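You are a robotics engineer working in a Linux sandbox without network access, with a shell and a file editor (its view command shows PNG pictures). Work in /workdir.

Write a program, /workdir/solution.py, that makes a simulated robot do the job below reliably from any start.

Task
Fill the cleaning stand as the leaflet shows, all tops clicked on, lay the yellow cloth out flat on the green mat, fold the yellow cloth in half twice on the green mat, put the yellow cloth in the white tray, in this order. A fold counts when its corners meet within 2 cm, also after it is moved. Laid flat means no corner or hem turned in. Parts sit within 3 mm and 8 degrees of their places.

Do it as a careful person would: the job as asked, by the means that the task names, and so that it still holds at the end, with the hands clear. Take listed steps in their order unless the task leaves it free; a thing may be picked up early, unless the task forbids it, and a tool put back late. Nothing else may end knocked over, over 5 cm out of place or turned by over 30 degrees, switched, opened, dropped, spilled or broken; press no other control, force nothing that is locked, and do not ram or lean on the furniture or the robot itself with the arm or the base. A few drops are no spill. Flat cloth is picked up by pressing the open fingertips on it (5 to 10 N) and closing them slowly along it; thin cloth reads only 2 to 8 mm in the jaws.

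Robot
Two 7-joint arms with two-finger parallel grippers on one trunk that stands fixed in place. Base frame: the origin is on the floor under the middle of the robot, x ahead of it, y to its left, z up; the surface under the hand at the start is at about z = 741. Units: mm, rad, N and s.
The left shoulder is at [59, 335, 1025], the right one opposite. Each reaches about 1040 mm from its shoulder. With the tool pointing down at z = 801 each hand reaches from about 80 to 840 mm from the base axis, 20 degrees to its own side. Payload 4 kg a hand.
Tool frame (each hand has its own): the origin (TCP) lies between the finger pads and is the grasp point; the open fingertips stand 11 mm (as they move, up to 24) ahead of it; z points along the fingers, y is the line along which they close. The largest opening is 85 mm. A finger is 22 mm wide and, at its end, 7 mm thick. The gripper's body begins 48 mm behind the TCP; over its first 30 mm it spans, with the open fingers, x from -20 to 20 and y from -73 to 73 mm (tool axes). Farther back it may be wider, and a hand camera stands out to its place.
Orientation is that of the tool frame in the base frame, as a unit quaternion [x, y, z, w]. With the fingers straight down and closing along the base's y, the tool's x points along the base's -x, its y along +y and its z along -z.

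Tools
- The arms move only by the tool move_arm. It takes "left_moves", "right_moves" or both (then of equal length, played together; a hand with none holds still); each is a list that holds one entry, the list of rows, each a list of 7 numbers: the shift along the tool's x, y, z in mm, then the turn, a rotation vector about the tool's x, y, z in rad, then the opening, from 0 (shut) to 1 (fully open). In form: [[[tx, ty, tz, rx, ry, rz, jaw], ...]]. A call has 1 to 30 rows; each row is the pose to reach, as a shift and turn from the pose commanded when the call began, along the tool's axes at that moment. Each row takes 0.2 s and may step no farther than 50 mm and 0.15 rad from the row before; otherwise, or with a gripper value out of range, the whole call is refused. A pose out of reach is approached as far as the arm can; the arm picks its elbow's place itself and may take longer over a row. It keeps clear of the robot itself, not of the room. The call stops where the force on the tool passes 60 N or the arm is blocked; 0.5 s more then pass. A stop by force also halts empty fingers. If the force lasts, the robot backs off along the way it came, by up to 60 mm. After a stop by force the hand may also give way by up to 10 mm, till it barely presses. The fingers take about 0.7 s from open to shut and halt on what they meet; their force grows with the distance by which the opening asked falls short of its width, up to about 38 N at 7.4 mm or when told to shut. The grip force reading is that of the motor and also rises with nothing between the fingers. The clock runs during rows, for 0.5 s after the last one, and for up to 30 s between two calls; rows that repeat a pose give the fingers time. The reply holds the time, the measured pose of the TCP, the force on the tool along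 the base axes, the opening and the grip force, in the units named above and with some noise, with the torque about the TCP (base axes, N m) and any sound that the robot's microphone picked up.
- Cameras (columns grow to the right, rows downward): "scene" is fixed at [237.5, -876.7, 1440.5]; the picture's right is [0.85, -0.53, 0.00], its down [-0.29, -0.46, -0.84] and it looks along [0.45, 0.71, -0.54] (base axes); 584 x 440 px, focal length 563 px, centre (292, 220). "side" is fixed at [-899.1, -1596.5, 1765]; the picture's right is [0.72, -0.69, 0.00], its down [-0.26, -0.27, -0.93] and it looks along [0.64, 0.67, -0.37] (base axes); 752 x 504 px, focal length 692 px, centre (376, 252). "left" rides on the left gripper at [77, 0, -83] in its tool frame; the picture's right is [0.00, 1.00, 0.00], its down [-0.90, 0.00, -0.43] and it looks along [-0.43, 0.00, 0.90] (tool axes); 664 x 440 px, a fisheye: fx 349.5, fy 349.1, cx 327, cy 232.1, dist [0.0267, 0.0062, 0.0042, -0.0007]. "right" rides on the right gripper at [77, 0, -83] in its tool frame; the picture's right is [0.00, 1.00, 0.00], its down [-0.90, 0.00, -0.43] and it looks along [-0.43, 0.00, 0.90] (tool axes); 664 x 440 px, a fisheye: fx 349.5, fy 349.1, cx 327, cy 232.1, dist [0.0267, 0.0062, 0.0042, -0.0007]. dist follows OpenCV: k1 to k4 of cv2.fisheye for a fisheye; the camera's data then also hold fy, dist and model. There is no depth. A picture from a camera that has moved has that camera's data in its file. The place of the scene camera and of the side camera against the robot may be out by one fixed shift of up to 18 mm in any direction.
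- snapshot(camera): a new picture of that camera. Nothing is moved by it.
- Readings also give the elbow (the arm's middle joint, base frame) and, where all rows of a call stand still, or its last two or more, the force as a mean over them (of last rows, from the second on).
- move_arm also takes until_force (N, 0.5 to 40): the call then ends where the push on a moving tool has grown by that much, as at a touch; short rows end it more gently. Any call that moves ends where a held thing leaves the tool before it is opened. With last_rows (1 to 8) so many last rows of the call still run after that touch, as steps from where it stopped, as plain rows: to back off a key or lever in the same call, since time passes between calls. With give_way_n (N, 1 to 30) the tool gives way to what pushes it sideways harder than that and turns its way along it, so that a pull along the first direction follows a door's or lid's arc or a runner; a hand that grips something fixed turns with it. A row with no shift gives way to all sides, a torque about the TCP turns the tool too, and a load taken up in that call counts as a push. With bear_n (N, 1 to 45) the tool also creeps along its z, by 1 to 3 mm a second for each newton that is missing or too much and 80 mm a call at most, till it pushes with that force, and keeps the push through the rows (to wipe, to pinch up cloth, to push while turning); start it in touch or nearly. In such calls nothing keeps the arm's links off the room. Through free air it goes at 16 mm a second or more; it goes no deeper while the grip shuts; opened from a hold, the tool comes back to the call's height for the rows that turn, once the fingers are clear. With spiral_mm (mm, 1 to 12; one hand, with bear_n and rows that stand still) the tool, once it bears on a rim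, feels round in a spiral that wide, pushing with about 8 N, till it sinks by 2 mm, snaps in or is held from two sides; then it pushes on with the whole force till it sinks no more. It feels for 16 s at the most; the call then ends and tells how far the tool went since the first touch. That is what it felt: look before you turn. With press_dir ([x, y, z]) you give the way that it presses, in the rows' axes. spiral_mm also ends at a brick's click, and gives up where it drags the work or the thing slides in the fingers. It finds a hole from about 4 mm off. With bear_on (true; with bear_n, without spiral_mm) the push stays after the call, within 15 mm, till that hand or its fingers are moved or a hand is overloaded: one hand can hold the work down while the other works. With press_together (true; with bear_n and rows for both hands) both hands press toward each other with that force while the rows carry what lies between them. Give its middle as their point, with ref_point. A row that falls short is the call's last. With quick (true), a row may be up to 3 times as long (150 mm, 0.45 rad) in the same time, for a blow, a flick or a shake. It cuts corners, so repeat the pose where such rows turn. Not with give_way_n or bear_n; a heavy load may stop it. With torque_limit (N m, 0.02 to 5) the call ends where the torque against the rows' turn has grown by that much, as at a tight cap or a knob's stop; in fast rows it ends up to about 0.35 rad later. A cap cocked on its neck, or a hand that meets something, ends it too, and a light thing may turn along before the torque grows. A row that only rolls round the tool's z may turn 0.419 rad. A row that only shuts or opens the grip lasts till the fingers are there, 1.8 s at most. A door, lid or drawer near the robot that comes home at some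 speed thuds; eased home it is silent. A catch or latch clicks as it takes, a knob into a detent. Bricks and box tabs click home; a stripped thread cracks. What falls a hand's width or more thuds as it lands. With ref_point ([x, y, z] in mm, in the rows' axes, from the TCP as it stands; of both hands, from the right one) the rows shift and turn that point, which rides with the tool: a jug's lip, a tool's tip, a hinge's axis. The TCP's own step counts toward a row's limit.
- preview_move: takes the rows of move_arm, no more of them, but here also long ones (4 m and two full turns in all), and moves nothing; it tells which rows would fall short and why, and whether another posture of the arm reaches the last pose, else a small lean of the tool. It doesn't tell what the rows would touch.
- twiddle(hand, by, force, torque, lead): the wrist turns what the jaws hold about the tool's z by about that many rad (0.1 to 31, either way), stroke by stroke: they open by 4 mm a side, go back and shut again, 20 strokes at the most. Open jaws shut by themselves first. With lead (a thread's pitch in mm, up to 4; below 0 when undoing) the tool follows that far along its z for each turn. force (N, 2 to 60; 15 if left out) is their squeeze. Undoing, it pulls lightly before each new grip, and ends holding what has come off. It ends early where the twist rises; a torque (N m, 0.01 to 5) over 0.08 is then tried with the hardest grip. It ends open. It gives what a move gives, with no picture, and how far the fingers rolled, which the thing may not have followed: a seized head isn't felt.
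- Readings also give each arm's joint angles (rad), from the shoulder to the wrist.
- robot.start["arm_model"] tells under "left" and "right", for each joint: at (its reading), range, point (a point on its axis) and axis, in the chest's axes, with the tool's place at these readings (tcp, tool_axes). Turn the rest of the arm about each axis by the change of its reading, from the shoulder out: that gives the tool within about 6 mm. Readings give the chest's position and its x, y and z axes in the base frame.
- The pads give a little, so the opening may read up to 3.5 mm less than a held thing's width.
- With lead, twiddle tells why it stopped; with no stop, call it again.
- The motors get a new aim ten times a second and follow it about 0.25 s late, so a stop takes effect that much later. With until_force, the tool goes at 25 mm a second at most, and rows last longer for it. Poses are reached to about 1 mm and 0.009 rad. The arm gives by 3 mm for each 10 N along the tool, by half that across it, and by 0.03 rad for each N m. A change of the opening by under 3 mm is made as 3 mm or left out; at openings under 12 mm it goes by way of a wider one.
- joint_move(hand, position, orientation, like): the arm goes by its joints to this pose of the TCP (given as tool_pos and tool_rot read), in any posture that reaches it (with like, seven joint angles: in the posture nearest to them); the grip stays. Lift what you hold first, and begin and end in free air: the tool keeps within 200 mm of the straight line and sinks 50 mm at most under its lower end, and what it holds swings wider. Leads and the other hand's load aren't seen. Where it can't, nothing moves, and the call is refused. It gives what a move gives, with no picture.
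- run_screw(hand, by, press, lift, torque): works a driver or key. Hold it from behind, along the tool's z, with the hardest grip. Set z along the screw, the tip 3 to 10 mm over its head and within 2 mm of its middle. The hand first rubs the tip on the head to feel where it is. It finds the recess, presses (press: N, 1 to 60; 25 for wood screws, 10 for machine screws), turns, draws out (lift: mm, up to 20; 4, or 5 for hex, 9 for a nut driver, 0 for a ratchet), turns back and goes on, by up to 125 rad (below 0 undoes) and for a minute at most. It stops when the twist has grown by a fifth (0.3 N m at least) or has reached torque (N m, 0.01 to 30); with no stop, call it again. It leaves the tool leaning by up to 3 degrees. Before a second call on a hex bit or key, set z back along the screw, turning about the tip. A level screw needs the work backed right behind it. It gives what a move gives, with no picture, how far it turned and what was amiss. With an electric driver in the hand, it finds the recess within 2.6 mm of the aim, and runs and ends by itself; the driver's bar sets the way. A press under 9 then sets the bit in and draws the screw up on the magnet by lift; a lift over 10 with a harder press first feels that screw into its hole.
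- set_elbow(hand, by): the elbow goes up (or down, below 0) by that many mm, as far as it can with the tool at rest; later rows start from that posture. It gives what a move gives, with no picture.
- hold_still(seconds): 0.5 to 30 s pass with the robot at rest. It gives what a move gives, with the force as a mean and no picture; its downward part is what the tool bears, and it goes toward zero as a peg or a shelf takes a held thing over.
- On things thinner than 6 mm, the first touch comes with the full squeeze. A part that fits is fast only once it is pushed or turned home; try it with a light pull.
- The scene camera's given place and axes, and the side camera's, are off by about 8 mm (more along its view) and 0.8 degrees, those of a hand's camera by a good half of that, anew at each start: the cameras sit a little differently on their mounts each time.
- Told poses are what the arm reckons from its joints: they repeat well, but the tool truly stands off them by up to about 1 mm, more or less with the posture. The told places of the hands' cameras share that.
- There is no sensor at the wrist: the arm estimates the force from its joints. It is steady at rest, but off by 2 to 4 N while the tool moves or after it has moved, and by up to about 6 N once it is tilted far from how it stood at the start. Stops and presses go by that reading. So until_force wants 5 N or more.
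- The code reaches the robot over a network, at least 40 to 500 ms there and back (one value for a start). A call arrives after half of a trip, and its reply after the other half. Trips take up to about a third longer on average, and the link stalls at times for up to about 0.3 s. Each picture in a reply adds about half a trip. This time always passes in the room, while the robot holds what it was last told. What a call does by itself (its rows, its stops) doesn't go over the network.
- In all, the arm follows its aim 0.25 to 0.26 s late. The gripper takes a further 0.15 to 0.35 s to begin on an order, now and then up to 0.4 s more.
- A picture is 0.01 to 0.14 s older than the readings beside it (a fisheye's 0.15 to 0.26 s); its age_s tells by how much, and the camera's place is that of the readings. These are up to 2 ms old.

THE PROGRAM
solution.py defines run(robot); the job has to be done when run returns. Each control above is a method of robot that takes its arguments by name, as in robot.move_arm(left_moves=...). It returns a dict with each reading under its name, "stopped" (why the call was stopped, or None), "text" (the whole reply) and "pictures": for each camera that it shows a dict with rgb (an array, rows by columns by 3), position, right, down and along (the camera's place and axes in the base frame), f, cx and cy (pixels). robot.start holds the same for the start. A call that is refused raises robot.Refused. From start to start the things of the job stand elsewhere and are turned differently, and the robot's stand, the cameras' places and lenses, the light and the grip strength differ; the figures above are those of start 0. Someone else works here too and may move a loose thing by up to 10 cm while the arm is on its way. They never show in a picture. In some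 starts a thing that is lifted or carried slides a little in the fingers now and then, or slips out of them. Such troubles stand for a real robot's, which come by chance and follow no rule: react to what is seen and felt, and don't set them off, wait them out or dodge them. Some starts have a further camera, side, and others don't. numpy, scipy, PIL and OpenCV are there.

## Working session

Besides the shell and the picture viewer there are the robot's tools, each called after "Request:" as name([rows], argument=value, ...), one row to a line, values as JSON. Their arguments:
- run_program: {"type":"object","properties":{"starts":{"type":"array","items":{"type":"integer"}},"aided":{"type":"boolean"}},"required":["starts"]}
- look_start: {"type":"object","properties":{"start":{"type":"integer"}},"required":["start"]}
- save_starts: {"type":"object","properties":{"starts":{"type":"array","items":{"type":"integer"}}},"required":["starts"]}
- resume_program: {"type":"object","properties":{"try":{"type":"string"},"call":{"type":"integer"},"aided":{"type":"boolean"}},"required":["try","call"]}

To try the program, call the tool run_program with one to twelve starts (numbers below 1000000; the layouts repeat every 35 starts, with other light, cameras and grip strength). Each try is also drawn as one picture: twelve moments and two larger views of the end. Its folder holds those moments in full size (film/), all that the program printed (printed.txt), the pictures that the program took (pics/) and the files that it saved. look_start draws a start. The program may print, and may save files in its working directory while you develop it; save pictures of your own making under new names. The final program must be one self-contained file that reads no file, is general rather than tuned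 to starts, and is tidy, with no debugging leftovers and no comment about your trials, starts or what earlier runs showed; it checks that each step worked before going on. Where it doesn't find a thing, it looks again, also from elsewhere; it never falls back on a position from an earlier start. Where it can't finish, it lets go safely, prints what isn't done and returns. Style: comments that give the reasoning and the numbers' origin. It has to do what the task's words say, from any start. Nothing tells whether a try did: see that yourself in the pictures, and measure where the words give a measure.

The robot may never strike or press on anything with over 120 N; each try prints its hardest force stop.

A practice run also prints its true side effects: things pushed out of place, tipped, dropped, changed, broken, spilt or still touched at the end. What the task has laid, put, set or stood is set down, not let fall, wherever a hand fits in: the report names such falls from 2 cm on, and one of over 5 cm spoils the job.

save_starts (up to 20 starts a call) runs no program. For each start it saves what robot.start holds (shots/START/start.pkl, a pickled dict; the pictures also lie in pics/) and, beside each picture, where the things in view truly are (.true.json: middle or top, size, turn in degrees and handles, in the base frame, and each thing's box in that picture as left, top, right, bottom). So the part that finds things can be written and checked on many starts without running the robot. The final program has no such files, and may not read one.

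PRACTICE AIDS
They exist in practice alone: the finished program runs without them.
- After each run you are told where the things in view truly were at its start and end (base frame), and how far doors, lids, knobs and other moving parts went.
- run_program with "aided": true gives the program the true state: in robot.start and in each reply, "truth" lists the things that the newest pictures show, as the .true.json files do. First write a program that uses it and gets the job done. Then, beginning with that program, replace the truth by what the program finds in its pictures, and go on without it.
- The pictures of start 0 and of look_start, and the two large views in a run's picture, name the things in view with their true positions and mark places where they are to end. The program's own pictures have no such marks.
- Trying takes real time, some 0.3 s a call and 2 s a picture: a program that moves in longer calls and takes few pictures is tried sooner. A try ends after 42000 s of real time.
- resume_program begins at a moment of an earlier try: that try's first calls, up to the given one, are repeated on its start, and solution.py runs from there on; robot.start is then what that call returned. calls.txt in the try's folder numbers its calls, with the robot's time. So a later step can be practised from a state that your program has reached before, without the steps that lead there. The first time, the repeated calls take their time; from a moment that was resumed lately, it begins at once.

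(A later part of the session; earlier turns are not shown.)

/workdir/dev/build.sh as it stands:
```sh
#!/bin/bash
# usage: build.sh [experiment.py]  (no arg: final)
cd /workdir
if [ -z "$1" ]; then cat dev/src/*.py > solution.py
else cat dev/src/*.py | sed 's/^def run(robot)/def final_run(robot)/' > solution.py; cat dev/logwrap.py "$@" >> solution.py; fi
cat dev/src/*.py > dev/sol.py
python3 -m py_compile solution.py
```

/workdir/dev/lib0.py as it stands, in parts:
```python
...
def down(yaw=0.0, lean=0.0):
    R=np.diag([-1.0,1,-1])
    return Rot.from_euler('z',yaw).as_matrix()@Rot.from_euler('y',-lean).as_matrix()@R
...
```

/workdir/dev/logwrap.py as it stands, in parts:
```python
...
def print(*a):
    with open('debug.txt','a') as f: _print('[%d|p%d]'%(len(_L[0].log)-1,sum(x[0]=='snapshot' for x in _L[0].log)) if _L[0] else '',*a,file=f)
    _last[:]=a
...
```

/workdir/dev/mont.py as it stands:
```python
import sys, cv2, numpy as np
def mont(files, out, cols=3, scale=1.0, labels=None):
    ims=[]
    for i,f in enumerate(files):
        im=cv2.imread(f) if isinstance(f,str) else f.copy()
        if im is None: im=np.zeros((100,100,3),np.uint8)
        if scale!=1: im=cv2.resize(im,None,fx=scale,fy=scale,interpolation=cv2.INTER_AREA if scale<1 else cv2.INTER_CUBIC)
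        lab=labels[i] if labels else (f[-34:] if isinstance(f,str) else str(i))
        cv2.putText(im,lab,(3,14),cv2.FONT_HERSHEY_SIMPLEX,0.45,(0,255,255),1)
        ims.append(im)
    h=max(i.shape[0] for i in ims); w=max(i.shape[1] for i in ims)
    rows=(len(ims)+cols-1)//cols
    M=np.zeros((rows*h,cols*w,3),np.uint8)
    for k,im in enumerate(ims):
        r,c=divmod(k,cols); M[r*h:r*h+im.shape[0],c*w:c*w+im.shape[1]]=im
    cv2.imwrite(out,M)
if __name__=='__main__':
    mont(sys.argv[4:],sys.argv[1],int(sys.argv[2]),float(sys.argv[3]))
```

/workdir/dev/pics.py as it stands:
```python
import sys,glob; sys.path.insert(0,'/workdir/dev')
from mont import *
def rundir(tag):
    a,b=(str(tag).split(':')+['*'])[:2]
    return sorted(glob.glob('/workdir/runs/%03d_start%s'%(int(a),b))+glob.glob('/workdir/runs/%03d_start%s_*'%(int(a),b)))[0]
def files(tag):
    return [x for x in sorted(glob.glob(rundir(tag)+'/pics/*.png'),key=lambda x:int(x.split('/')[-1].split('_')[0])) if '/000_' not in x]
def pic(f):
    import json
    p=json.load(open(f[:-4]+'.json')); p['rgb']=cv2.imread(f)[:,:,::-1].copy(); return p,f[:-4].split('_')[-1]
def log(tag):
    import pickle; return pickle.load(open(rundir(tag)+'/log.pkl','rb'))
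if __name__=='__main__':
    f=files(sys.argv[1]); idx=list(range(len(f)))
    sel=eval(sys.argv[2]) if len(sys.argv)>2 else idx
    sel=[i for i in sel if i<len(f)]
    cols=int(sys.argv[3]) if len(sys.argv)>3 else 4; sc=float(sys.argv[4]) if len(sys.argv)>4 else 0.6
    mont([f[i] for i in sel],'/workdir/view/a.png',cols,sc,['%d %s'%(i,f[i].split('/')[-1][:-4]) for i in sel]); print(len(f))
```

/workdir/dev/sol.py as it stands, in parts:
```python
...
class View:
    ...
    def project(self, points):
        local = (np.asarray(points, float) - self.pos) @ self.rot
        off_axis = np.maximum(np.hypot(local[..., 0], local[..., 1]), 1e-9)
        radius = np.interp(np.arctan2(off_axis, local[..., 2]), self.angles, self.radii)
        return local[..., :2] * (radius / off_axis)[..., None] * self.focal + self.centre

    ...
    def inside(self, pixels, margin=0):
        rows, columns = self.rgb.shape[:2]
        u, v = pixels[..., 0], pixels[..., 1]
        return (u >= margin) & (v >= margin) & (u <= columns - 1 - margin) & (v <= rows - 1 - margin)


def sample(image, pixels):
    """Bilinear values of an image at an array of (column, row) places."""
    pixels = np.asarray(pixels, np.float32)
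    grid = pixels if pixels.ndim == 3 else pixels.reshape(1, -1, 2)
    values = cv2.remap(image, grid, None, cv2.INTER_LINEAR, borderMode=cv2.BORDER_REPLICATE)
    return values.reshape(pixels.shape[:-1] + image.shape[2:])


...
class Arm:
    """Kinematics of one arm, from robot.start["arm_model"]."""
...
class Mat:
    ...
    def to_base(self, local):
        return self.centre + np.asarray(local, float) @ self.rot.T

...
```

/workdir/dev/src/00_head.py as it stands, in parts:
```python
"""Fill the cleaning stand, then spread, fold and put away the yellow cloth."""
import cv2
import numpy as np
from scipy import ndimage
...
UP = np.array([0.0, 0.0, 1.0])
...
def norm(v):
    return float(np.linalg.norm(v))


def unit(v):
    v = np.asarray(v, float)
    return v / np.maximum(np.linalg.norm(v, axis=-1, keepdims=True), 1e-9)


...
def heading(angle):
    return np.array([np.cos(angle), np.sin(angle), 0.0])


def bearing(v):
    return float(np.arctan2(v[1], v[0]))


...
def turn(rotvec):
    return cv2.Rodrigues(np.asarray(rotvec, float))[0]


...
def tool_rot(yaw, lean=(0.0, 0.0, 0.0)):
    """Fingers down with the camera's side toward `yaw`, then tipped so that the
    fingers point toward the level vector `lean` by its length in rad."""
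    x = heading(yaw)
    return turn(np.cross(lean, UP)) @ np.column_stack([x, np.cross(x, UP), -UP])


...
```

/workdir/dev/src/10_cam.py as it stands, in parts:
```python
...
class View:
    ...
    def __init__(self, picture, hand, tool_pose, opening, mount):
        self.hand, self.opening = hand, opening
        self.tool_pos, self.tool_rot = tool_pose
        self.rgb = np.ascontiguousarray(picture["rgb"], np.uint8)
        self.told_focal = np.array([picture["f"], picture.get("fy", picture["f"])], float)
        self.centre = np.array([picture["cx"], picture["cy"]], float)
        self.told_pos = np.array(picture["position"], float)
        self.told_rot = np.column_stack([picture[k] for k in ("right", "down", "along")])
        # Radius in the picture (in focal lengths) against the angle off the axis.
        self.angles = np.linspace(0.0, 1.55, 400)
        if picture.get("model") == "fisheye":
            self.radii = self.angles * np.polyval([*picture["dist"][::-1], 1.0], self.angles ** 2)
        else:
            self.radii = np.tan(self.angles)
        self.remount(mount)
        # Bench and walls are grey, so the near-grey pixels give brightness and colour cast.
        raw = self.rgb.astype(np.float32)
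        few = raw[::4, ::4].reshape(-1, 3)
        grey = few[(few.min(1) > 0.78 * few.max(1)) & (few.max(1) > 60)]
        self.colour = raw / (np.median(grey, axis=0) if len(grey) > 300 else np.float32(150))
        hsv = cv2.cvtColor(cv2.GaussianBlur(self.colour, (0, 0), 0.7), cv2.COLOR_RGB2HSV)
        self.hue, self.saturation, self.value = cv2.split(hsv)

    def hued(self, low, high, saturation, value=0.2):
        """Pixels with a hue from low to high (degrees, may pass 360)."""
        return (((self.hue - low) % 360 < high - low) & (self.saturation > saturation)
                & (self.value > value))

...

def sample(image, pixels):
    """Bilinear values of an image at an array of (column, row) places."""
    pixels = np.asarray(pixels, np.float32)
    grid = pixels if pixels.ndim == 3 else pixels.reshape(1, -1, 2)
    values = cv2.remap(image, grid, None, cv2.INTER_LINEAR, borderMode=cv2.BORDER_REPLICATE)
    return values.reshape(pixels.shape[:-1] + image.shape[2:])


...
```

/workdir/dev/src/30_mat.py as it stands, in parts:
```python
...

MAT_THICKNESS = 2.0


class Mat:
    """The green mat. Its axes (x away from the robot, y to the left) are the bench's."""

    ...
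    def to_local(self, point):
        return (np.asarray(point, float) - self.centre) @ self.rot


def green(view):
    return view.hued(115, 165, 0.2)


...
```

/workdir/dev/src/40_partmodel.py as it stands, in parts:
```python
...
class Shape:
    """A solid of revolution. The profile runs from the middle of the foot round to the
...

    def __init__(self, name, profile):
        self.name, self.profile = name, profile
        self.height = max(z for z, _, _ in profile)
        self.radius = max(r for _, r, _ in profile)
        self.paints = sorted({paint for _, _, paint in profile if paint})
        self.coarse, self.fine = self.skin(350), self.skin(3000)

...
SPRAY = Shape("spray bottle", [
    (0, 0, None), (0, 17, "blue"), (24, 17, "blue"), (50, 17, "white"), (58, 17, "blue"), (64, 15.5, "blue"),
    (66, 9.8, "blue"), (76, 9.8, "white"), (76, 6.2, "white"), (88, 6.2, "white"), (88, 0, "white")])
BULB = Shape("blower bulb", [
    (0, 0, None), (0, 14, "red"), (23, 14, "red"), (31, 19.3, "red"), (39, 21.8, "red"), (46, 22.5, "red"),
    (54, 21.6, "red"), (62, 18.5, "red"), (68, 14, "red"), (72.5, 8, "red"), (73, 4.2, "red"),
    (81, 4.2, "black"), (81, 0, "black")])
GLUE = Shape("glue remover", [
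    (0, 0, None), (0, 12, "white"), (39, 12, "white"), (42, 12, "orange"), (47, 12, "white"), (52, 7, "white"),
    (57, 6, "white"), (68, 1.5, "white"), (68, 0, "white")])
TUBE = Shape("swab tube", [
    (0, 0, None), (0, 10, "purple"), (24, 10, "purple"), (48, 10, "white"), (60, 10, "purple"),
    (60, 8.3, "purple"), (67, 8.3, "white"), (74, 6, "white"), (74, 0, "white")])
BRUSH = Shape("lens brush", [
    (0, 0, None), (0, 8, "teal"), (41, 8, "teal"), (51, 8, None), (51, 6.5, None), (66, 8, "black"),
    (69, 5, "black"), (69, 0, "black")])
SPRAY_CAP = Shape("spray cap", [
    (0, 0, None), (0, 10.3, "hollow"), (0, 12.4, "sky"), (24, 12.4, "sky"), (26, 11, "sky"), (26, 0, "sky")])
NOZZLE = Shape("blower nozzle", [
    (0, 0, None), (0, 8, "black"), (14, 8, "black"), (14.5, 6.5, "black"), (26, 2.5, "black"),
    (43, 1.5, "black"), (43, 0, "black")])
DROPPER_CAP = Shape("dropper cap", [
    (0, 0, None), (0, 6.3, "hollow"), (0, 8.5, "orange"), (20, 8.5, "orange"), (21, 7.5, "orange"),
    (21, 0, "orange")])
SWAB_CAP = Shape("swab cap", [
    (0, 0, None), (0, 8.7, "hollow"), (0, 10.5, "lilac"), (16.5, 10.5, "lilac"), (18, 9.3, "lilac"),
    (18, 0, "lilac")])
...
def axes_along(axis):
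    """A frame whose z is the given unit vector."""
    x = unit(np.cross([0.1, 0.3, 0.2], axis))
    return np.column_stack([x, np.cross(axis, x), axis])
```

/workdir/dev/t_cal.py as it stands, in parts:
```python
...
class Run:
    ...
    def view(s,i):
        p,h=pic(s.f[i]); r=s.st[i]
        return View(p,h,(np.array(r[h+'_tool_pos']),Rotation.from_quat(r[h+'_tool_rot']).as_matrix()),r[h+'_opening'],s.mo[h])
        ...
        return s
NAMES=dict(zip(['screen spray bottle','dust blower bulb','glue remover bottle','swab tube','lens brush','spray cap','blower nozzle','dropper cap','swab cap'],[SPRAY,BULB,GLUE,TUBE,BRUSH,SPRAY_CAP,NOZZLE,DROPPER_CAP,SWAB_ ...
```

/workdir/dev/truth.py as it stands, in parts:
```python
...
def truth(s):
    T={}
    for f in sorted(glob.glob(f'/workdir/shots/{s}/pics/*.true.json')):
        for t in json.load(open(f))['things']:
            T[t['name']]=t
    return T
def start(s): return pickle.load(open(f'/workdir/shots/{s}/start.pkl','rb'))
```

View /workdir/view/a.png

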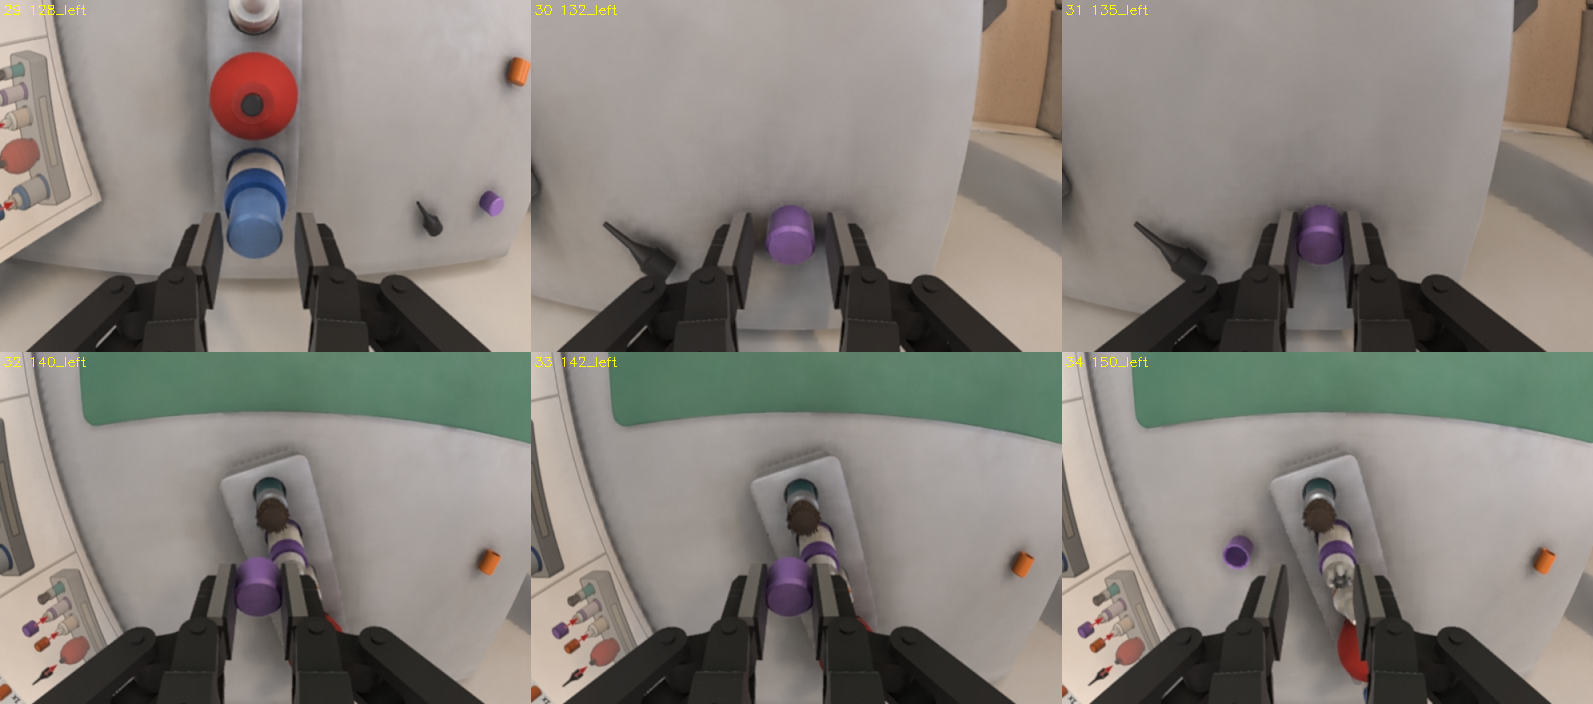

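```bash
cd /workdir && cat > /tmp/a.py <<'E'
import sys; sys.path.insert(0,'/workdir/dev')
from t_cal import *
R=Run('7:24')
for k in (19,20,35,36,102,103,121,122): print(k,R.L[k][0],np.round(R.L[k][1]['left_moves'][0],2).tolist(),R.L[k][2].get('stopped'),R.L[k][2]['time_s'],R.L[k][2]['left_tool_pos'])
print(R.L[103][2]['text'])
E
python3 /tmp/a.py
```

```text
19 move_arm [[0.0, 0.0, 0.0, 0.0, 0.0, 0.0, 0.49], [0.0, 0.0, 0.0, 0.0, 0.0, 0.0, 0.49]] None 34.6 [724.3, 311.7, 802.1]
20 move_arm [[0.03, 0.1, -41.7, -0.0, -0.0, -0.0, 0.49], [0.06, 0.2, -83.4, -0.0, -0.0, -0.0, 0.49]] None 36.6 [723.9, 311.2, 884.8]
35 move_arm [[0.0, 0.0, 0.0, 0.0, 0.0, 0.0, 0.62], [0.0, 0.0, 0.0, 0.0, 0.0, 0.0, 0.62]] None 57.5 [719.3, 257.8, 797.6]
36 move_arm [[-0.15, -0.28, -43.95, -0.0, 0.0, 0.0, 0.62], [-0.29, -0.55, -87.9, -0.0, 0.0, 0.0, 0.62]] None 59.6 [720.3, 258.0, 884.9]
102 move_arm [[0.0, 0.0, 0.0, 0.0, 0.0, 0.0, 0.39], [0.0, 0.0, 0.0, 0.0, 0.0, 0.0, 0.39]] None 160.8 [725.5, 312.3, 834.1]
103 move_arm [[0.17, 0.64, -25.71, -0.0, 0.0, -0.0, 0.39], [0.34, 1.29, -51.42, -0.01, 0.01, -0.0, 0.39]] None 162.2 [722.0, 311.5, 852.8]
121 move_arm [[0.0, 0.0, 0.0, 0.0, 0.0, 0.0, 0.34], [0.0, 0.0, 0.0, 0.0, 0.0, 0.0, 0.34]] None 189.2 [720.9, 176.4, 842.5]
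122 move_arm [[-0.31, 6.41, -43.12, -0.02, 0.0, -0.0, 0.34]] None 190.4 [707.6, 177.5, 849.3]
time_s: 162.2
left_tool_pos: [722.0, 311.5, 852.8]
left_tool_rot: [-0.682, 0.731, 0.0, -0.003]
left_contact_force: [-0.4, 0.1, 1.6]
left_ft_torque: [-0.15, 0.01, 0.25]
left_opening: 33.1
left_gripper_force: 0.0
left_joint angles: [0.171, 1.04, 0.431, 0.817, -0.384, 1.349, 1.789]
left_elbow: [420.0, 274.0, 1234.9]
right_tool_pos: [479.7, -379.9, 1020.2]
right_tool_rot: [1.0, 0.003, -0.002, -0.002]
right_contact_force: [-0.4, -1.4, 1.0]
right_ft_torque: [0.1, -0.15, 0.08]
right_opening: 85.1
right_gripper_force: 0.0
right_joint angles: [-0.161, 0.302, -0.051, 1.583, 0.012, 1.26, 0.113]
right_elbow: [181.9, -355.1, 1427.0]
left joints allow a turn about the tool's z of: [1.396, -5.061]
chest position: [-0.1, -0.1, 1024.7]
chest axes: [[1.0, 0.0, 0.0], [0.0, 1.0, 0.0], [0.0, 0.0, 1.0]]
```

```bash
cd /workdir && python3 dev/pics.py 6:1 "[16,17,18,19,20,23,27,28,31]" 3 0.85
```

```text
33
```

View /workdir/view/a.png

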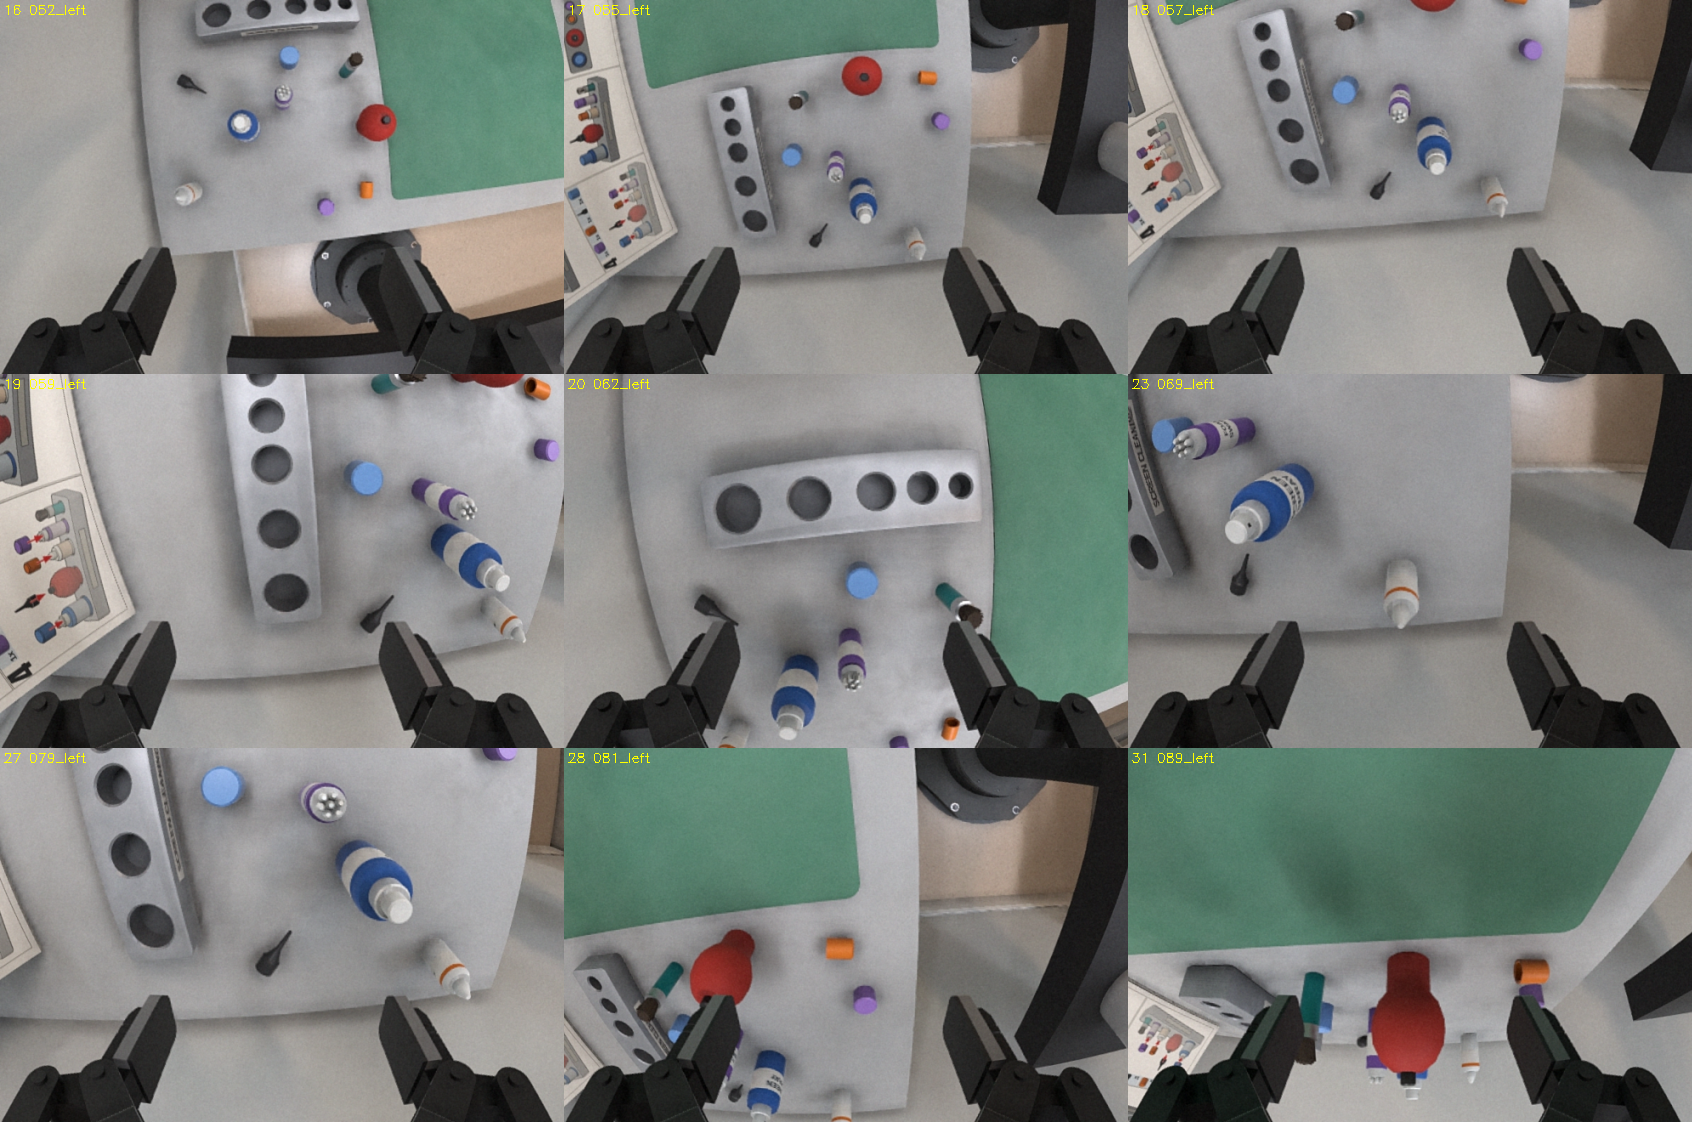

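```bash
cd /workdir && cat > /tmp/a.py <<'E'
import sys; sys.path.insert(0,'/workdir/dev')
from t_cal import *
print({truth(s)['blower nozzle']['tilt'] for s in range(35) if 'blower nozzle' in truth(s)}, truth(0)['blower nozzle'],truth(0)['dropper cap'], truth(33)['swab tube'])
R=Run('7:24'); e=np.array([r['left_elbow'] for n,k,r in R.L[5:123] if 'left_elbow' in r]); print(e.min(0),e.max(0))
ims=[]
import pickle
cal={}
for s in (0,1,3,24):
    R=Run('6:%d'%s).cal(); cal[s]=(R.mat,R.mo)
    xs=np.arange(300,-330,-2.); ys=np.arange(620,100,-2.)
    G=R.mat.to_base(np.stack([*np.meshgrid(xs,ys,indexing='ij'),np.full((len(xs),len(ys)),-2.)],-1))
    for i in (16,17):
        v=R.view(i); im=sample(v.rgb,v.project(G))[:,:,::-1].copy(); im[~v.inside(v.project(G))]=0
        im[::4,int((620-528)/2)]=(0,0,255); im[int((300+244)/2),::4]=(0,0,255); im[int((300-232)/2),::4]=(0,0,255); ims.append(im)
pickle.dump(cal,open('dev/cal6.pkl','wb'))
mont(ims,'view/a.png',4,1.3)
a=Arm(start(0),'left'); print(a.span,a.hand_length,a.shoulder,a.limits)
E
python3 /tmp/a.py
```

```text
{90} {'name': 'blower nozzle', 'centre': [590.0, 303.0, 747.0], 'size': [16.0, 16.0, 42.0], 'yaw': -52.0, 'tilt': 90, 'foot_top_z': [739.0, 755.0]} {'name': 'dropper cap', 'centre': [519.0, 337.0, 748.0], 'size': [17.0, 17.0, 21.0], 'yaw': -89.0, 'tilt': 90, 'foot_top_z': [739.0, 756.0]} {'name': 'swab tube', 'centre': [411.0, 246.0, 758.0], 'size': [20.0, 20.0, 74.0], 'yaw': 5.0, 'tilt': 90, 'foot_top_z': [744.0, 772.0], 'box': [199, 259, 217, 275]}
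[ 227.1  148.  1199.1] [ 429.8  294.2 1404.7]Traceback (most recent call last):
  File "/tmp/a.py", line 17, in <module>
    a=Arm(start(0),'left'); print(a.span,a.hand_length,a.shoulder,a.limits)
          ^^^^^
NameError: name 'start' is not defined
```

View /workdir/view/a.png

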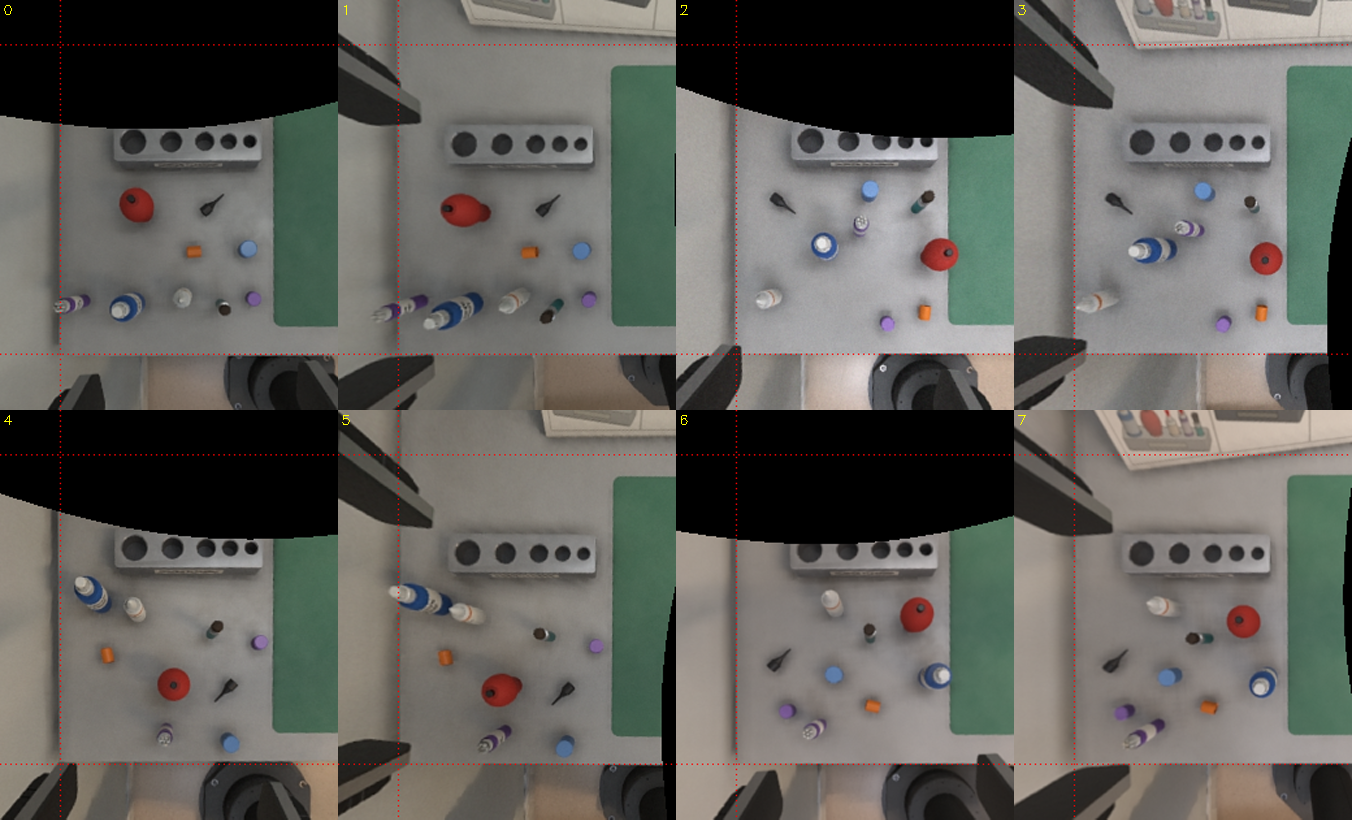

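```bash
cd /workdir && python3 - <<'E'
import re
s=open('dev/src/40_partmodel.py').read()
s=s.replace('(42, 12, "orange")','(42, 12, "band")').replace('"sky"','"blue"').replace('"lilac"','"purple"')
s=s.replace('''    def __init__(self, name, profile):
        self.name, self.profile = name, profile
''','''    def __init__(self, name, mark, grip, profile, rest_pitch=0.0):
        self.name, self.profile = name, profile
        self.mark_paint, self.mark_height = mark  # what gives it away in a picture
        self.grip = grip  # the fingertips reach down to this height above the foot
        self.rest_pitch = rest_pitch  # how far the axis points up when it lies
''')
for n,m,g in (('spray bottle','"blue", 55',35),('blower bulb','"red", 46',32),('glue remover','"band", 40',30),('swab tube','"purple", 54',35),('lens brush','"teal", 25',30),('spray cap','"blue", 18',6),('blower nozzle','"black", 10',3),('dropper cap','"orange", 14',4),('swab cap','"purple", 12',4)):
    s=s.replace('Shape("%s", ['%n,'Shape("%s", (%s), %d, ['%(n,m,g))
s=s.replace('(81, 0, "black")])','(81, 0, "black")], rest_pitch=0.19)')
s+='''
class Part:
    """A shape at a place: the middle of its foot, and its axis from foot to top."""

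    def __init__(self, shape, foot, axis=UP):
        self.shape, self.foot, self.axis = shape, np.asarray(foot, float), np.asarray(axis, float)
        self.middle = self.at(shape.height / 2)
        self.upright = self.axis[2] > 0.9
        self.lying = abs(self.axis[2]) < 0.5

    def at(self, height):
        return self.foot + height * self.axis

    def cloud(self):
        return self.foot + self.shape.coarse[0] @ axes_along(self.axis).T

    def lowest(self):
        level = norm(self.axis[:2])
        return min(self.at(z)[2] - r * level for z, r, _ in self.shape.profile)

    def moved(self, shift, spin=(0.0, 0.0, 0.0)):
        """Shifted, and turned about its middle."""
        axis = turn(spin) @ self.axis
        return Part(self.shape, self.middle + shift - axis * self.shape.height / 2, axis)

    def carried(self, old, new):
        """Where it is after riding with a tool from one pose to another."""
        rot = new[1] @ old[1].T
        return Part(self.shape, new[0] + rot @ (self.foot - old[0]), rot @ self.axis)

    def resting_on(self, z):
        return self.moved(UP * (z - self.lowest()))

'''
open('dev/src/40_partmodel.py','w').write(s)
s=open('dev/src/30_mat.py').read()
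s=s.replace('''MAT_THICKNESS = 2.0
''','''MAT_THICKNESS = 2.0
# The workplace, from the middle of the mat in the mat's axes: the bench's front and left
# edges, the wall beside it (found by touch), and the nearest that the leaflet stands.
BENCH_FRONT, BENCH_LEFT, WALL, LEAFLET = -244.0, 528.0, 551.0, 210.0
''').replace('''        return (np.asarray(point, float) - self.centre) @ self.rot
''','''        return (np.asarray(point, float) - self.centre) @ self.rot

    def ground(self, point):
        return self.z if np.abs(self.to_local(point)[:2]).max() < self.half else self.bench_z
''')
open('dev/src/30_mat.py','w').write(s)
s=open('dev/src/00_head.py').read()
s=s.replace('import cv2\n','import itertools\n\nimport cv2\n',1)
open('dev/src/00_head.py','w').write(s)
E
cat > dev/src/05_gripper.py <<'E'

# ---------------------------------------------------------------- the gripper's shape

def tip_ahead(opening):
    """How far the fingertips stand ahead of the TCP. The fingers swing on 57 mm links,
    which gives the stated 24 mm when nearly shut and 11 mm when wide open."""
    return 24 - 57.15 + np.sqrt(57.15 ** 2 - (opening / 2 - 5.8) ** 2)


def finger_boxes(opening):
    """Boxes (lowest and highest corner, tool axes) round both pads, knuckles and links."""
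    half, tip = opening / 2, tip_ahead(opening)
    one = np.array([[[-11, half, tip - 40], [11, half + 12, tip]],
                    [[-14, half, tip - 62], [14, half + 31, tip - 37]],
                    [[-20, 10, -100], [20, 62 + 0.3 * half, tip - 55]]])
    return np.vstack([one, np.sort(one * [1, -1, 1], axis=1)])


# The rest of the hand, measured with the other hand's camera: its body and wrist, the box
# on its back, the camera, and the module above the camera.
HAND_BOXES = np.array([[[-40, -40, -200], [40, 40, -95]], [[-48, -48, -330], [48, 48, -200]],
                       [[-55, -22, -120], [-30, 22, -84]], [[20, -17, -114], [98, 17, -82]],
                       [[30, -48, -168], [80, 48, -140]], [[-20, -35, -100], [20, 35, -48]]], float)


def box_corners(boxes):
    return np.array([list(itertools.product(*box.T)) for box in boxes])


def gap_to_boxes(points, boxes):
    """The least distance from any of the points to any of the boxes; below 0 inside."""
    beyond = np.maximum(boxes[:, 0] - points[:, None], points[:, None] - boxes[:, 1])
    gaps = np.linalg.norm(np.maximum(beyond, 0), axis=2) + np.minimum(beyond.max(axis=2), 0)
    return float(gaps.min(initial=np.inf))

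E
python3 - <<'E'
s=open('/workdir/dev/src/10_cam.py').read()
s=s.replace('''        self.hue, self.saturation, self.value = cv2.split(hsv)
''','''        self.hue, self.saturation, self.value = cv2.split(hsv)
        self.paint_maps = {}
''').replace('''

def sample(image''','''
    def covered_by(self, clouds, margin=2):
        """The pixels that the convex hulls of these point clouds hide."""
        mask = np.zeros(self.rgb.shape[:2], np.uint8)
        for cloud in clouds:
            cv2.fillConvexPoly(mask, cv2.convexHull(np.rint(self.project(cloud)).astype(np.int32)), 1)
        return cv2.dilate(mask, disc(margin)) > 0

    def own_fingers(self):
        return self.covered_by(self.tool_pos + box_corners(finger_boxes(self.opening)) @ self.tool_rot.T)


def disc(radius):
    return cv2.getStructuringElement(cv2.MORPH_ELLIPSE, (2 * radius + 1, 2 * radius + 1))


def sample(image''')
open('/workdir/dev/src/10_cam.py','w').write(s)
E
cat > dev/src/45_partsight.py <<'E'

# ---------------------------------------------------------------- finding the parts

# Hue (degrees) and saturation after white balance.
HUES = {"grey": (0, 0.0), "mat": (153, 0.32), "blue": (218, 0.5), "red": (3, 0.68), "purple": (265, 0.38),
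        "orange": (23, 0.7), "teal": (183, 0.58)}
CHROMA = {paint: saturation * np.exp(1j * np.radians(hue)) for paint, (hue, saturation) in HUES.items()}


def paint_map(view, paint):
    """For each pixel, from -1 (another colour) to 1 (this paint); 0 on a blurred edge."""
    if paint not in view.paint_maps:
        chroma = view.saturation * np.exp(1j * np.radians(view.hue))
        if paint in CHROMA:
            own = np.abs(chroma - CHROMA[paint]) ** 2
            rating = 1.5 * np.min([(np.abs(chroma - other) ** 2 - own) / abs(other - CHROMA[paint]) ** 2
                                   for name, other in CHROMA.items() if name != paint], axis=0)
        elif paint == "band":  # so thin that it only tints its pixels orange
            tint = (chroma / CHROMA["orange"]).real * view.hued(0, 50, 0.03, 0.45)
            rating = 5 * cv2.morphologyEx(tint.astype(np.float32), cv2.MORPH_TOPHAT, disc(8)) - 0.8
        elif paint == "black":  # against its surroundings, which may lie in shadow
            around = cv2.medianBlur(np.uint8(np.clip(view.value, 0.7, 1.2) * 200), 81) / 200
            rating = np.minimum(6 * (0.6 - view.value / around), 10 * (0.4 - view.saturation))
        elif paint == "hollow":  # a cap's inside is much darker than its wall
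            tinted = view.saturation > 0.3
            wall = cv2.dilate(view.value * (tinted & ~green(view)), disc(12)) + 0.01
            rating = np.where(green(view), -1, 6 * (0.55 - view.value / wall))
        else:  # white hardly differs from the bench, so it only counts where it stands out
            shine = np.clip(4 * cv2.morphologyEx(view.value, cv2.MORPH_TOPHAT, disc(25)) - 0.8, 0, 0.15)
            rating = shine + np.minimum(6 * (0.2 - view.saturation), 0)
        view.paint_maps[paint] = np.clip(rating, -1, 1).astype(np.float32)
    return view.paint_maps[paint]


class Matcher:
    """Rates places of one shape by how well its paints agree with some views."""

    def __init__(self, shape, views, unknown, floor=-np.inf):
        """`unknown` masks the pixels of each view that count neither way; whatever lies
        below `floor` is hidden."""
        self.shape, self.views, self.floor = shape, views, floor
        self.known = [(~mask).astype(np.float32) for mask in unknown]
        self.maps = [[cv2.GaussianBlur(paint_map(view, paint) * known, (0, 0), 1.2) for paint in shape.paints]
                     for view, known in zip(views, self.known)]

    def in_sight(self, part, places, view):
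        """Which surface points the part itself does not hide."""
        toward = unit((view.pos - part.foot) @ axes_along(part.axis) - places)
        probes = places + toward * np.array([3.0, 6, 10, 15, 22, 30])[:, None, None]
        heights, radii, _ = zip(*self.shape.profile)
        solid = np.interp(probes[..., 2], heights, radii, left=0, right=0) - 0.3
        return ~np.any(np.hypot(probes[..., 0], probes[..., 1]) < solid, axis=0)

    def rate(self, parts, skin, sights=None):
        """For each trial place: pixels that agree less those that don't, and how many
        pixels of the shape's telling paint ought to be seen."""
        places, normals, paints = skin
        frames = np.array([axes_along(part.axis).T for part in parts])
        points = np.array([part.foot for part in parts])[:, None] + places @ frames
        normals = normals @ frames * (points[..., 2:] > self.floor)
        score, expected = np.zeros(len(parts)), np.zeros(len(parts))
        for k, view in enumerate(self.views):
            toward = view.pos - points
            area = np.maximum(np.sum(normals * toward, -1), 0) * view.focal[0] ** 2 / np.sum(toward ** 2, -1) ** 1.5
            pixels = view.project(points)
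            area *= view.inside(pixels) * (True if sights is None else sights[k])
            for index, paint in enumerate(self.shape.paints):
                own = paints == index
                score += np.sum(area[:, own] * sample(self.maps[k][index], pixels[:, own]), axis=1)
                if paint != "white":
                    expected += np.sum(area[:, own] * sample(self.known[k], pixels[:, own]), axis=1)
        return score, expected

    def settle(self, part, freedoms, steps=(2.0, 1.0, 0.4, 0.15)):
        """Climb to the best place nearby. Freedoms are rows of (shift, turn) for 1 mm.
        Returns the part, its score, and the score's share of a perfect one."""
        trials = np.array(list(itertools.product((0, -1, 1), repeat=len(freedoms)))) @ np.array(freedoms)
        for step in steps:
            skin = self.shape.coarse if step > 1 else self.shape.fine
            sights = [self.in_sight(part, skin[0], view) for view in self.views]
            for _ in range(8):
                parts = [part.moved(step * trial[:3], step * trial[3:]) for trial in trials]
                score, expected = self.rate(parts, skin, sights)
                best = int(np.argmax(score))
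                part = parts[best]
                if best == 0:
                    break
        return part, score[best], score[best] / max(expected[best], 30)


def sliding(part):
    """The freedoms of a part that rests on a level surface."""
    return np.diag([1, 1, 1, 0, 0, 2 / part.shape.height])[[0, 1, 5] if part.lying else [0, 1]]


def bench_grid(mat, pitch):
    """Points over the part of the bench where parts can be, as a picture's rows and columns."""
    x, y = np.meshgrid(np.arange(BENCH_FRONT, LEAFLET + 20, pitch), np.arange(-mat.half, BENCH_LEFT + 4, pitch))
    return mat.to_base(np.dstack([x, y, np.full_like(x, -MAT_THICKNESS)]))


def seen_from_above(views, images, unknown, grid):
    """The mean of what the views show at each grid point; 0 where none sees it."""
    total, count = 0.0, 0.0
    for view, image, mask in zip(views, images, unknown):
        pixels = view.project(grid)
        weight = view.inside(pixels) * sample((~mask).astype(np.float32), pixels)
        total, count = total + weight * sample(image, pixels), count + weight
    return (total / np.maximum(count, min(len(views), 2))).astype(np.float32)


def search_part(shape, views, unknown, mat):
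    """Look for a loose part anywhere, standing, lying or upside down."""
    matcher = Matcher(shape, views, unknown)
    marks = [np.maximum(paint_map(view, shape.mark_paint), 0) for view in views]
    ground = bench_grid(mat, 2.0)
    lying = [heading(yaw) * np.cos(shape.rest_pitch) + UP * np.sin(shape.rest_pitch)
             for yaw in np.arange(16) * np.pi / 8]
    found = []
    for axes in ([UP], lying[:8], lying[8:], [-UP] * ("hollow" in shape.paints)):
        models = [Part(shape, np.zeros(3), axis).resting_on(0) for axis in axes]
        if not models:
            continue
        # Spots where the views agree that the telling paint is at the height it would have.
        grid = ground + UP * models[0].at(shape.mark_height)[2]
        heat = cv2.GaussianBlur(seen_from_above(views, marks, unknown, grid), (0, 0), shape.radius / 2.5)
        peaks = heat * (heat == cv2.dilate(heat, disc(6)))
        spots = ground.reshape(-1, 3)[np.argsort(-peaks, axis=None)[:4]]
        for spot in spots:
            trials = [model.moved(spot - model.at(shape.mark_height)).resting_on(mat.ground(spot)) for model in models]
            best = trials[int(np.argmax(matcher.rate(trials, shape.coarse)[0]))]
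            found.append(matcher.settle(best, sliding(best), (4.0, 1.5)))
    found.sort(key=lambda fit: -fit[1])
    part, _, share = max((matcher.settle(part, sliding(part)) for part, _, _ in found[:4]), key=lambda fit: fit[1])
    return part.resting_on(mat.ground(part.middle)), share

E
cat > dev/t_parts.py <<'E'
import sys; sys.path.insert(0,'/workdir/dev')
from t_cal import *; import pickle
cal=pickle.load(open('/workdir/dev/cal6.pkl','rb'))
N={v:k for k,v in NAMES.items()}
for s in (0,1,3,24):
    mat,mo=cal[s]; R=Run('6:%d'%s,mo); V=[R.view(i) for i in (16,17,18)]; T=R.tr[18]; got=[]
    for sh in [BULB,SPRAY,TUBE,BRUSH,SPRAY_CAP,SWAB_CAP,DROPPER_CAP,GLUE,NOZZLE]:
        t=time.time(); st=mat.to_base(box_corners(np.array([[[40,220,-2],[100,440,28]]]))[0])
        U=[v.own_fingers()|v.covered_by([p.cloud() for p in got]+[st]*(sh is NOZZLE)) for v in V]
        p,q=search_part(sh,V,U,mat); got.append(p); tr=T[N[sh]]
        print(s,sh.name,p.middle-tr['centre'],'ax',p.axis,'%.0f'%np.degrees(bearing(p.axis)),tr['yaw'] if tr['tilt']>45 else '','q %.2f %.1fs'%(q,time.time()-t))
E
dev/build.sh && python3 dev/t_parts.py
```

```text
0 blower bulb [-0.04  0.82 -1.49] ax [0. 0. 1.] 0  q 0.84 2.4s
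0 spray bottle [-0.64  1.04 -0.99] ax [0. 0. 1.] 0  q 0.71 2.8s
0 swab tube [-0.46  0.83 -0.99] ax [0. 0. 1.] 0  q 0.58 1.0s
0 lens brush [ 0.24  0.56 -1.49] ax [0. 0. 1.] 0  q 0.31 2.8s
0 spray cap [-0.58  0.53 -0.99] ax [0. 0. 1.] 0  q 0.79 2.2s
0 swab cap [-0.9   0.86 -0.99] ax [0. 0. 1.] 0  q 0.79 2.3s
0 dropper cap [ 0.09  0.08 -1.49] ax [ 0.01 -1.    0.  ] -89 -89.0 q 0.81 1.5s
0 glue remover [ -91.58 -185.28  -22.99] ax [-0.85 -0.52  0.  ] -149  q 3.18 1.4s
0 blower nozzle [ 0.04  0.96 -0.99] ax [ 0.62 -0.78  0.  ] -52 -52.0 q 0.65 1.4s
1 blower bulb [ 0.9   1.37 -0.1 ] ax [0. 0. 1.] 0  q 0.81 1.6s
1 spray bottle [1.49 1.31 0.4 ] ax [0. 0. 1.] 0  q 0.68 1.3s
1 swab tube [199.97 256.53 -26.6 ] ax [-0.94 -0.35  0.  ] -159  q 0.03 1.1s
1 lens brush [-0.47  1.38 -0.1 ] ax [0. 0. 1.] 0  q 0.17 1.0s
1 spray cap [2.09 1.39 0.4 ] ax [0. 0. 1.] 0  q 0.79 1.6s
1 swab cap [1.36 2.41 0.4 ] ax [0. 0. 1.] 0  q 0.78 1.2s
1 dropper cap [ 2.28  1.7  -0.1 ] ax [ 1.   -0.03  0.  ] -2 -1.0 q 0.72 1.3s
1 glue remover [ -42.63 -291.4   -21.6 ] ax [-0.96 -0.28  0.  ] -164  q 1.42 1.3s
1 blower nozzle [2.22 0.74 0.4 ] ax [-0.52 -0.86  0.  ] -121 -120.0 q 0.60 1.2s
3 blower bulb [ 2.03  0.85 -0.11] ax [0. 0. 1.] 0  q 0.79 1.6s
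3 spray bottle [ 3.84  0.74 -0.61] ax [0. 0. 1.] 0  q 0.53 2.9s
3 swab tube [ 1.83  1.41 -0.61] ax [0. 0. 1.] 0  q 0.31 1.2s
3 lens brush [-150.62 -511.25   -0.11] ax [0. 0. 1.] 0  q 0.00 0.4s
3 spray cap [ 1.98  1.32 -0.61] ax [0. 0. 1.] 0  q 0.76 1.6s
3 swab cap [1.02 0.14 0.89] ax [-0.92 -0.39  0.  ] -157  q 0.72 2.0s
3 dropper cap [ 3.44  0.05 -0.11] ax [-0.96 -0.28  0.  ] -164 -163.0 q 0.70 1.6s
3 glue remover [ 2.92  1.21 -0.61] ax [0. 0. 1.] 0  q 2.54 1.3s
3 blower nozzle [ 1.23  1.32 -0.61] ax [-0.77  0.63  0.  ] 141 141.0 q 0.55 1.0s
24 blower bulb [ 1.14 -1.22 -1.17] ax [0. 0. 1.] 0  q 0.83 1.7s
24 spray bottle [ 0.3  -1.43 -0.67] ax [0. 0. 1.] 0  q 0.56 1.9s
24 swab tube [ 1.04 -1.97 -0.67] ax [0. 0. 1.] 0  q 0.44 1.2s
24 lens brush [ 0.62 -1.4  -1.17] ax [0. 0. 1.] 0  q 0.12 1.2s
24 spray cap [ 0.38 -0.96 -0.67] ax [0. 0. 1.] 0  q 0.79 2.1s
24 swab cap [ 0.26 -1.43 -0.67] ax [0. 0. 1.] 0  q 0.75 1.4s
24 dropper cap [ 1.33 -1.4  -1.17] ax [-0.3  -0.95  0.  ] -108 -107.0 q 0.78 1.2s
24 glue remover [ 1.02 -0.23 -0.67] ax [0. 0. 1.] 0  q 3.05 1.2s
24 blower nozzle [-184.2  -245.2    -0.67] ax [ 0.1 -1.   0. ] -84 -50.0 q 0.69 1.1s
```

```bash
cd /workdir && cat > /tmp/a.py <<'E'
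import sys; sys.path.insert(0,'/workdir/dev')
from t_cal import *; import pickle
cal=pickle.load(open('/workdir/dev/cal6.pkl','rb'))
ims=[]
for s in (0,1,3,24):
  mat,mo=cal[s]; R=Run('6:%d'%s,mo); T=R.tr[18]
  for i in (17,18):
    v=R.view(i)
    for n,ps in (('swab tube',['purple']),('lens brush',['teal','black']),('glue remover bottle',['band','white']),('blower nozzle',['black'])):
        u=v.project(np.array(T[n]['centre'])); cr=lambda im: cv2.resize(cv2.getRectSubPix(im,(64,64),tuple(map(float,np.round(u)))),None,fx=2.4,fy=2.4,interpolation=cv2.INTER_NEAREST)
        ims.append(cr(v.rgb[:,:,::-1].copy()))
        for p in ps: ims.append(cr(cv2.cvtColor(np.uint8(127+127*paint_map(v,p)),cv2.COLOR_GRAY2BGR)))
mont(ims,'view/a.png',10,1,['']*len(ims))
E
python3 /tmp/a.py
```

```text
(no output)
```

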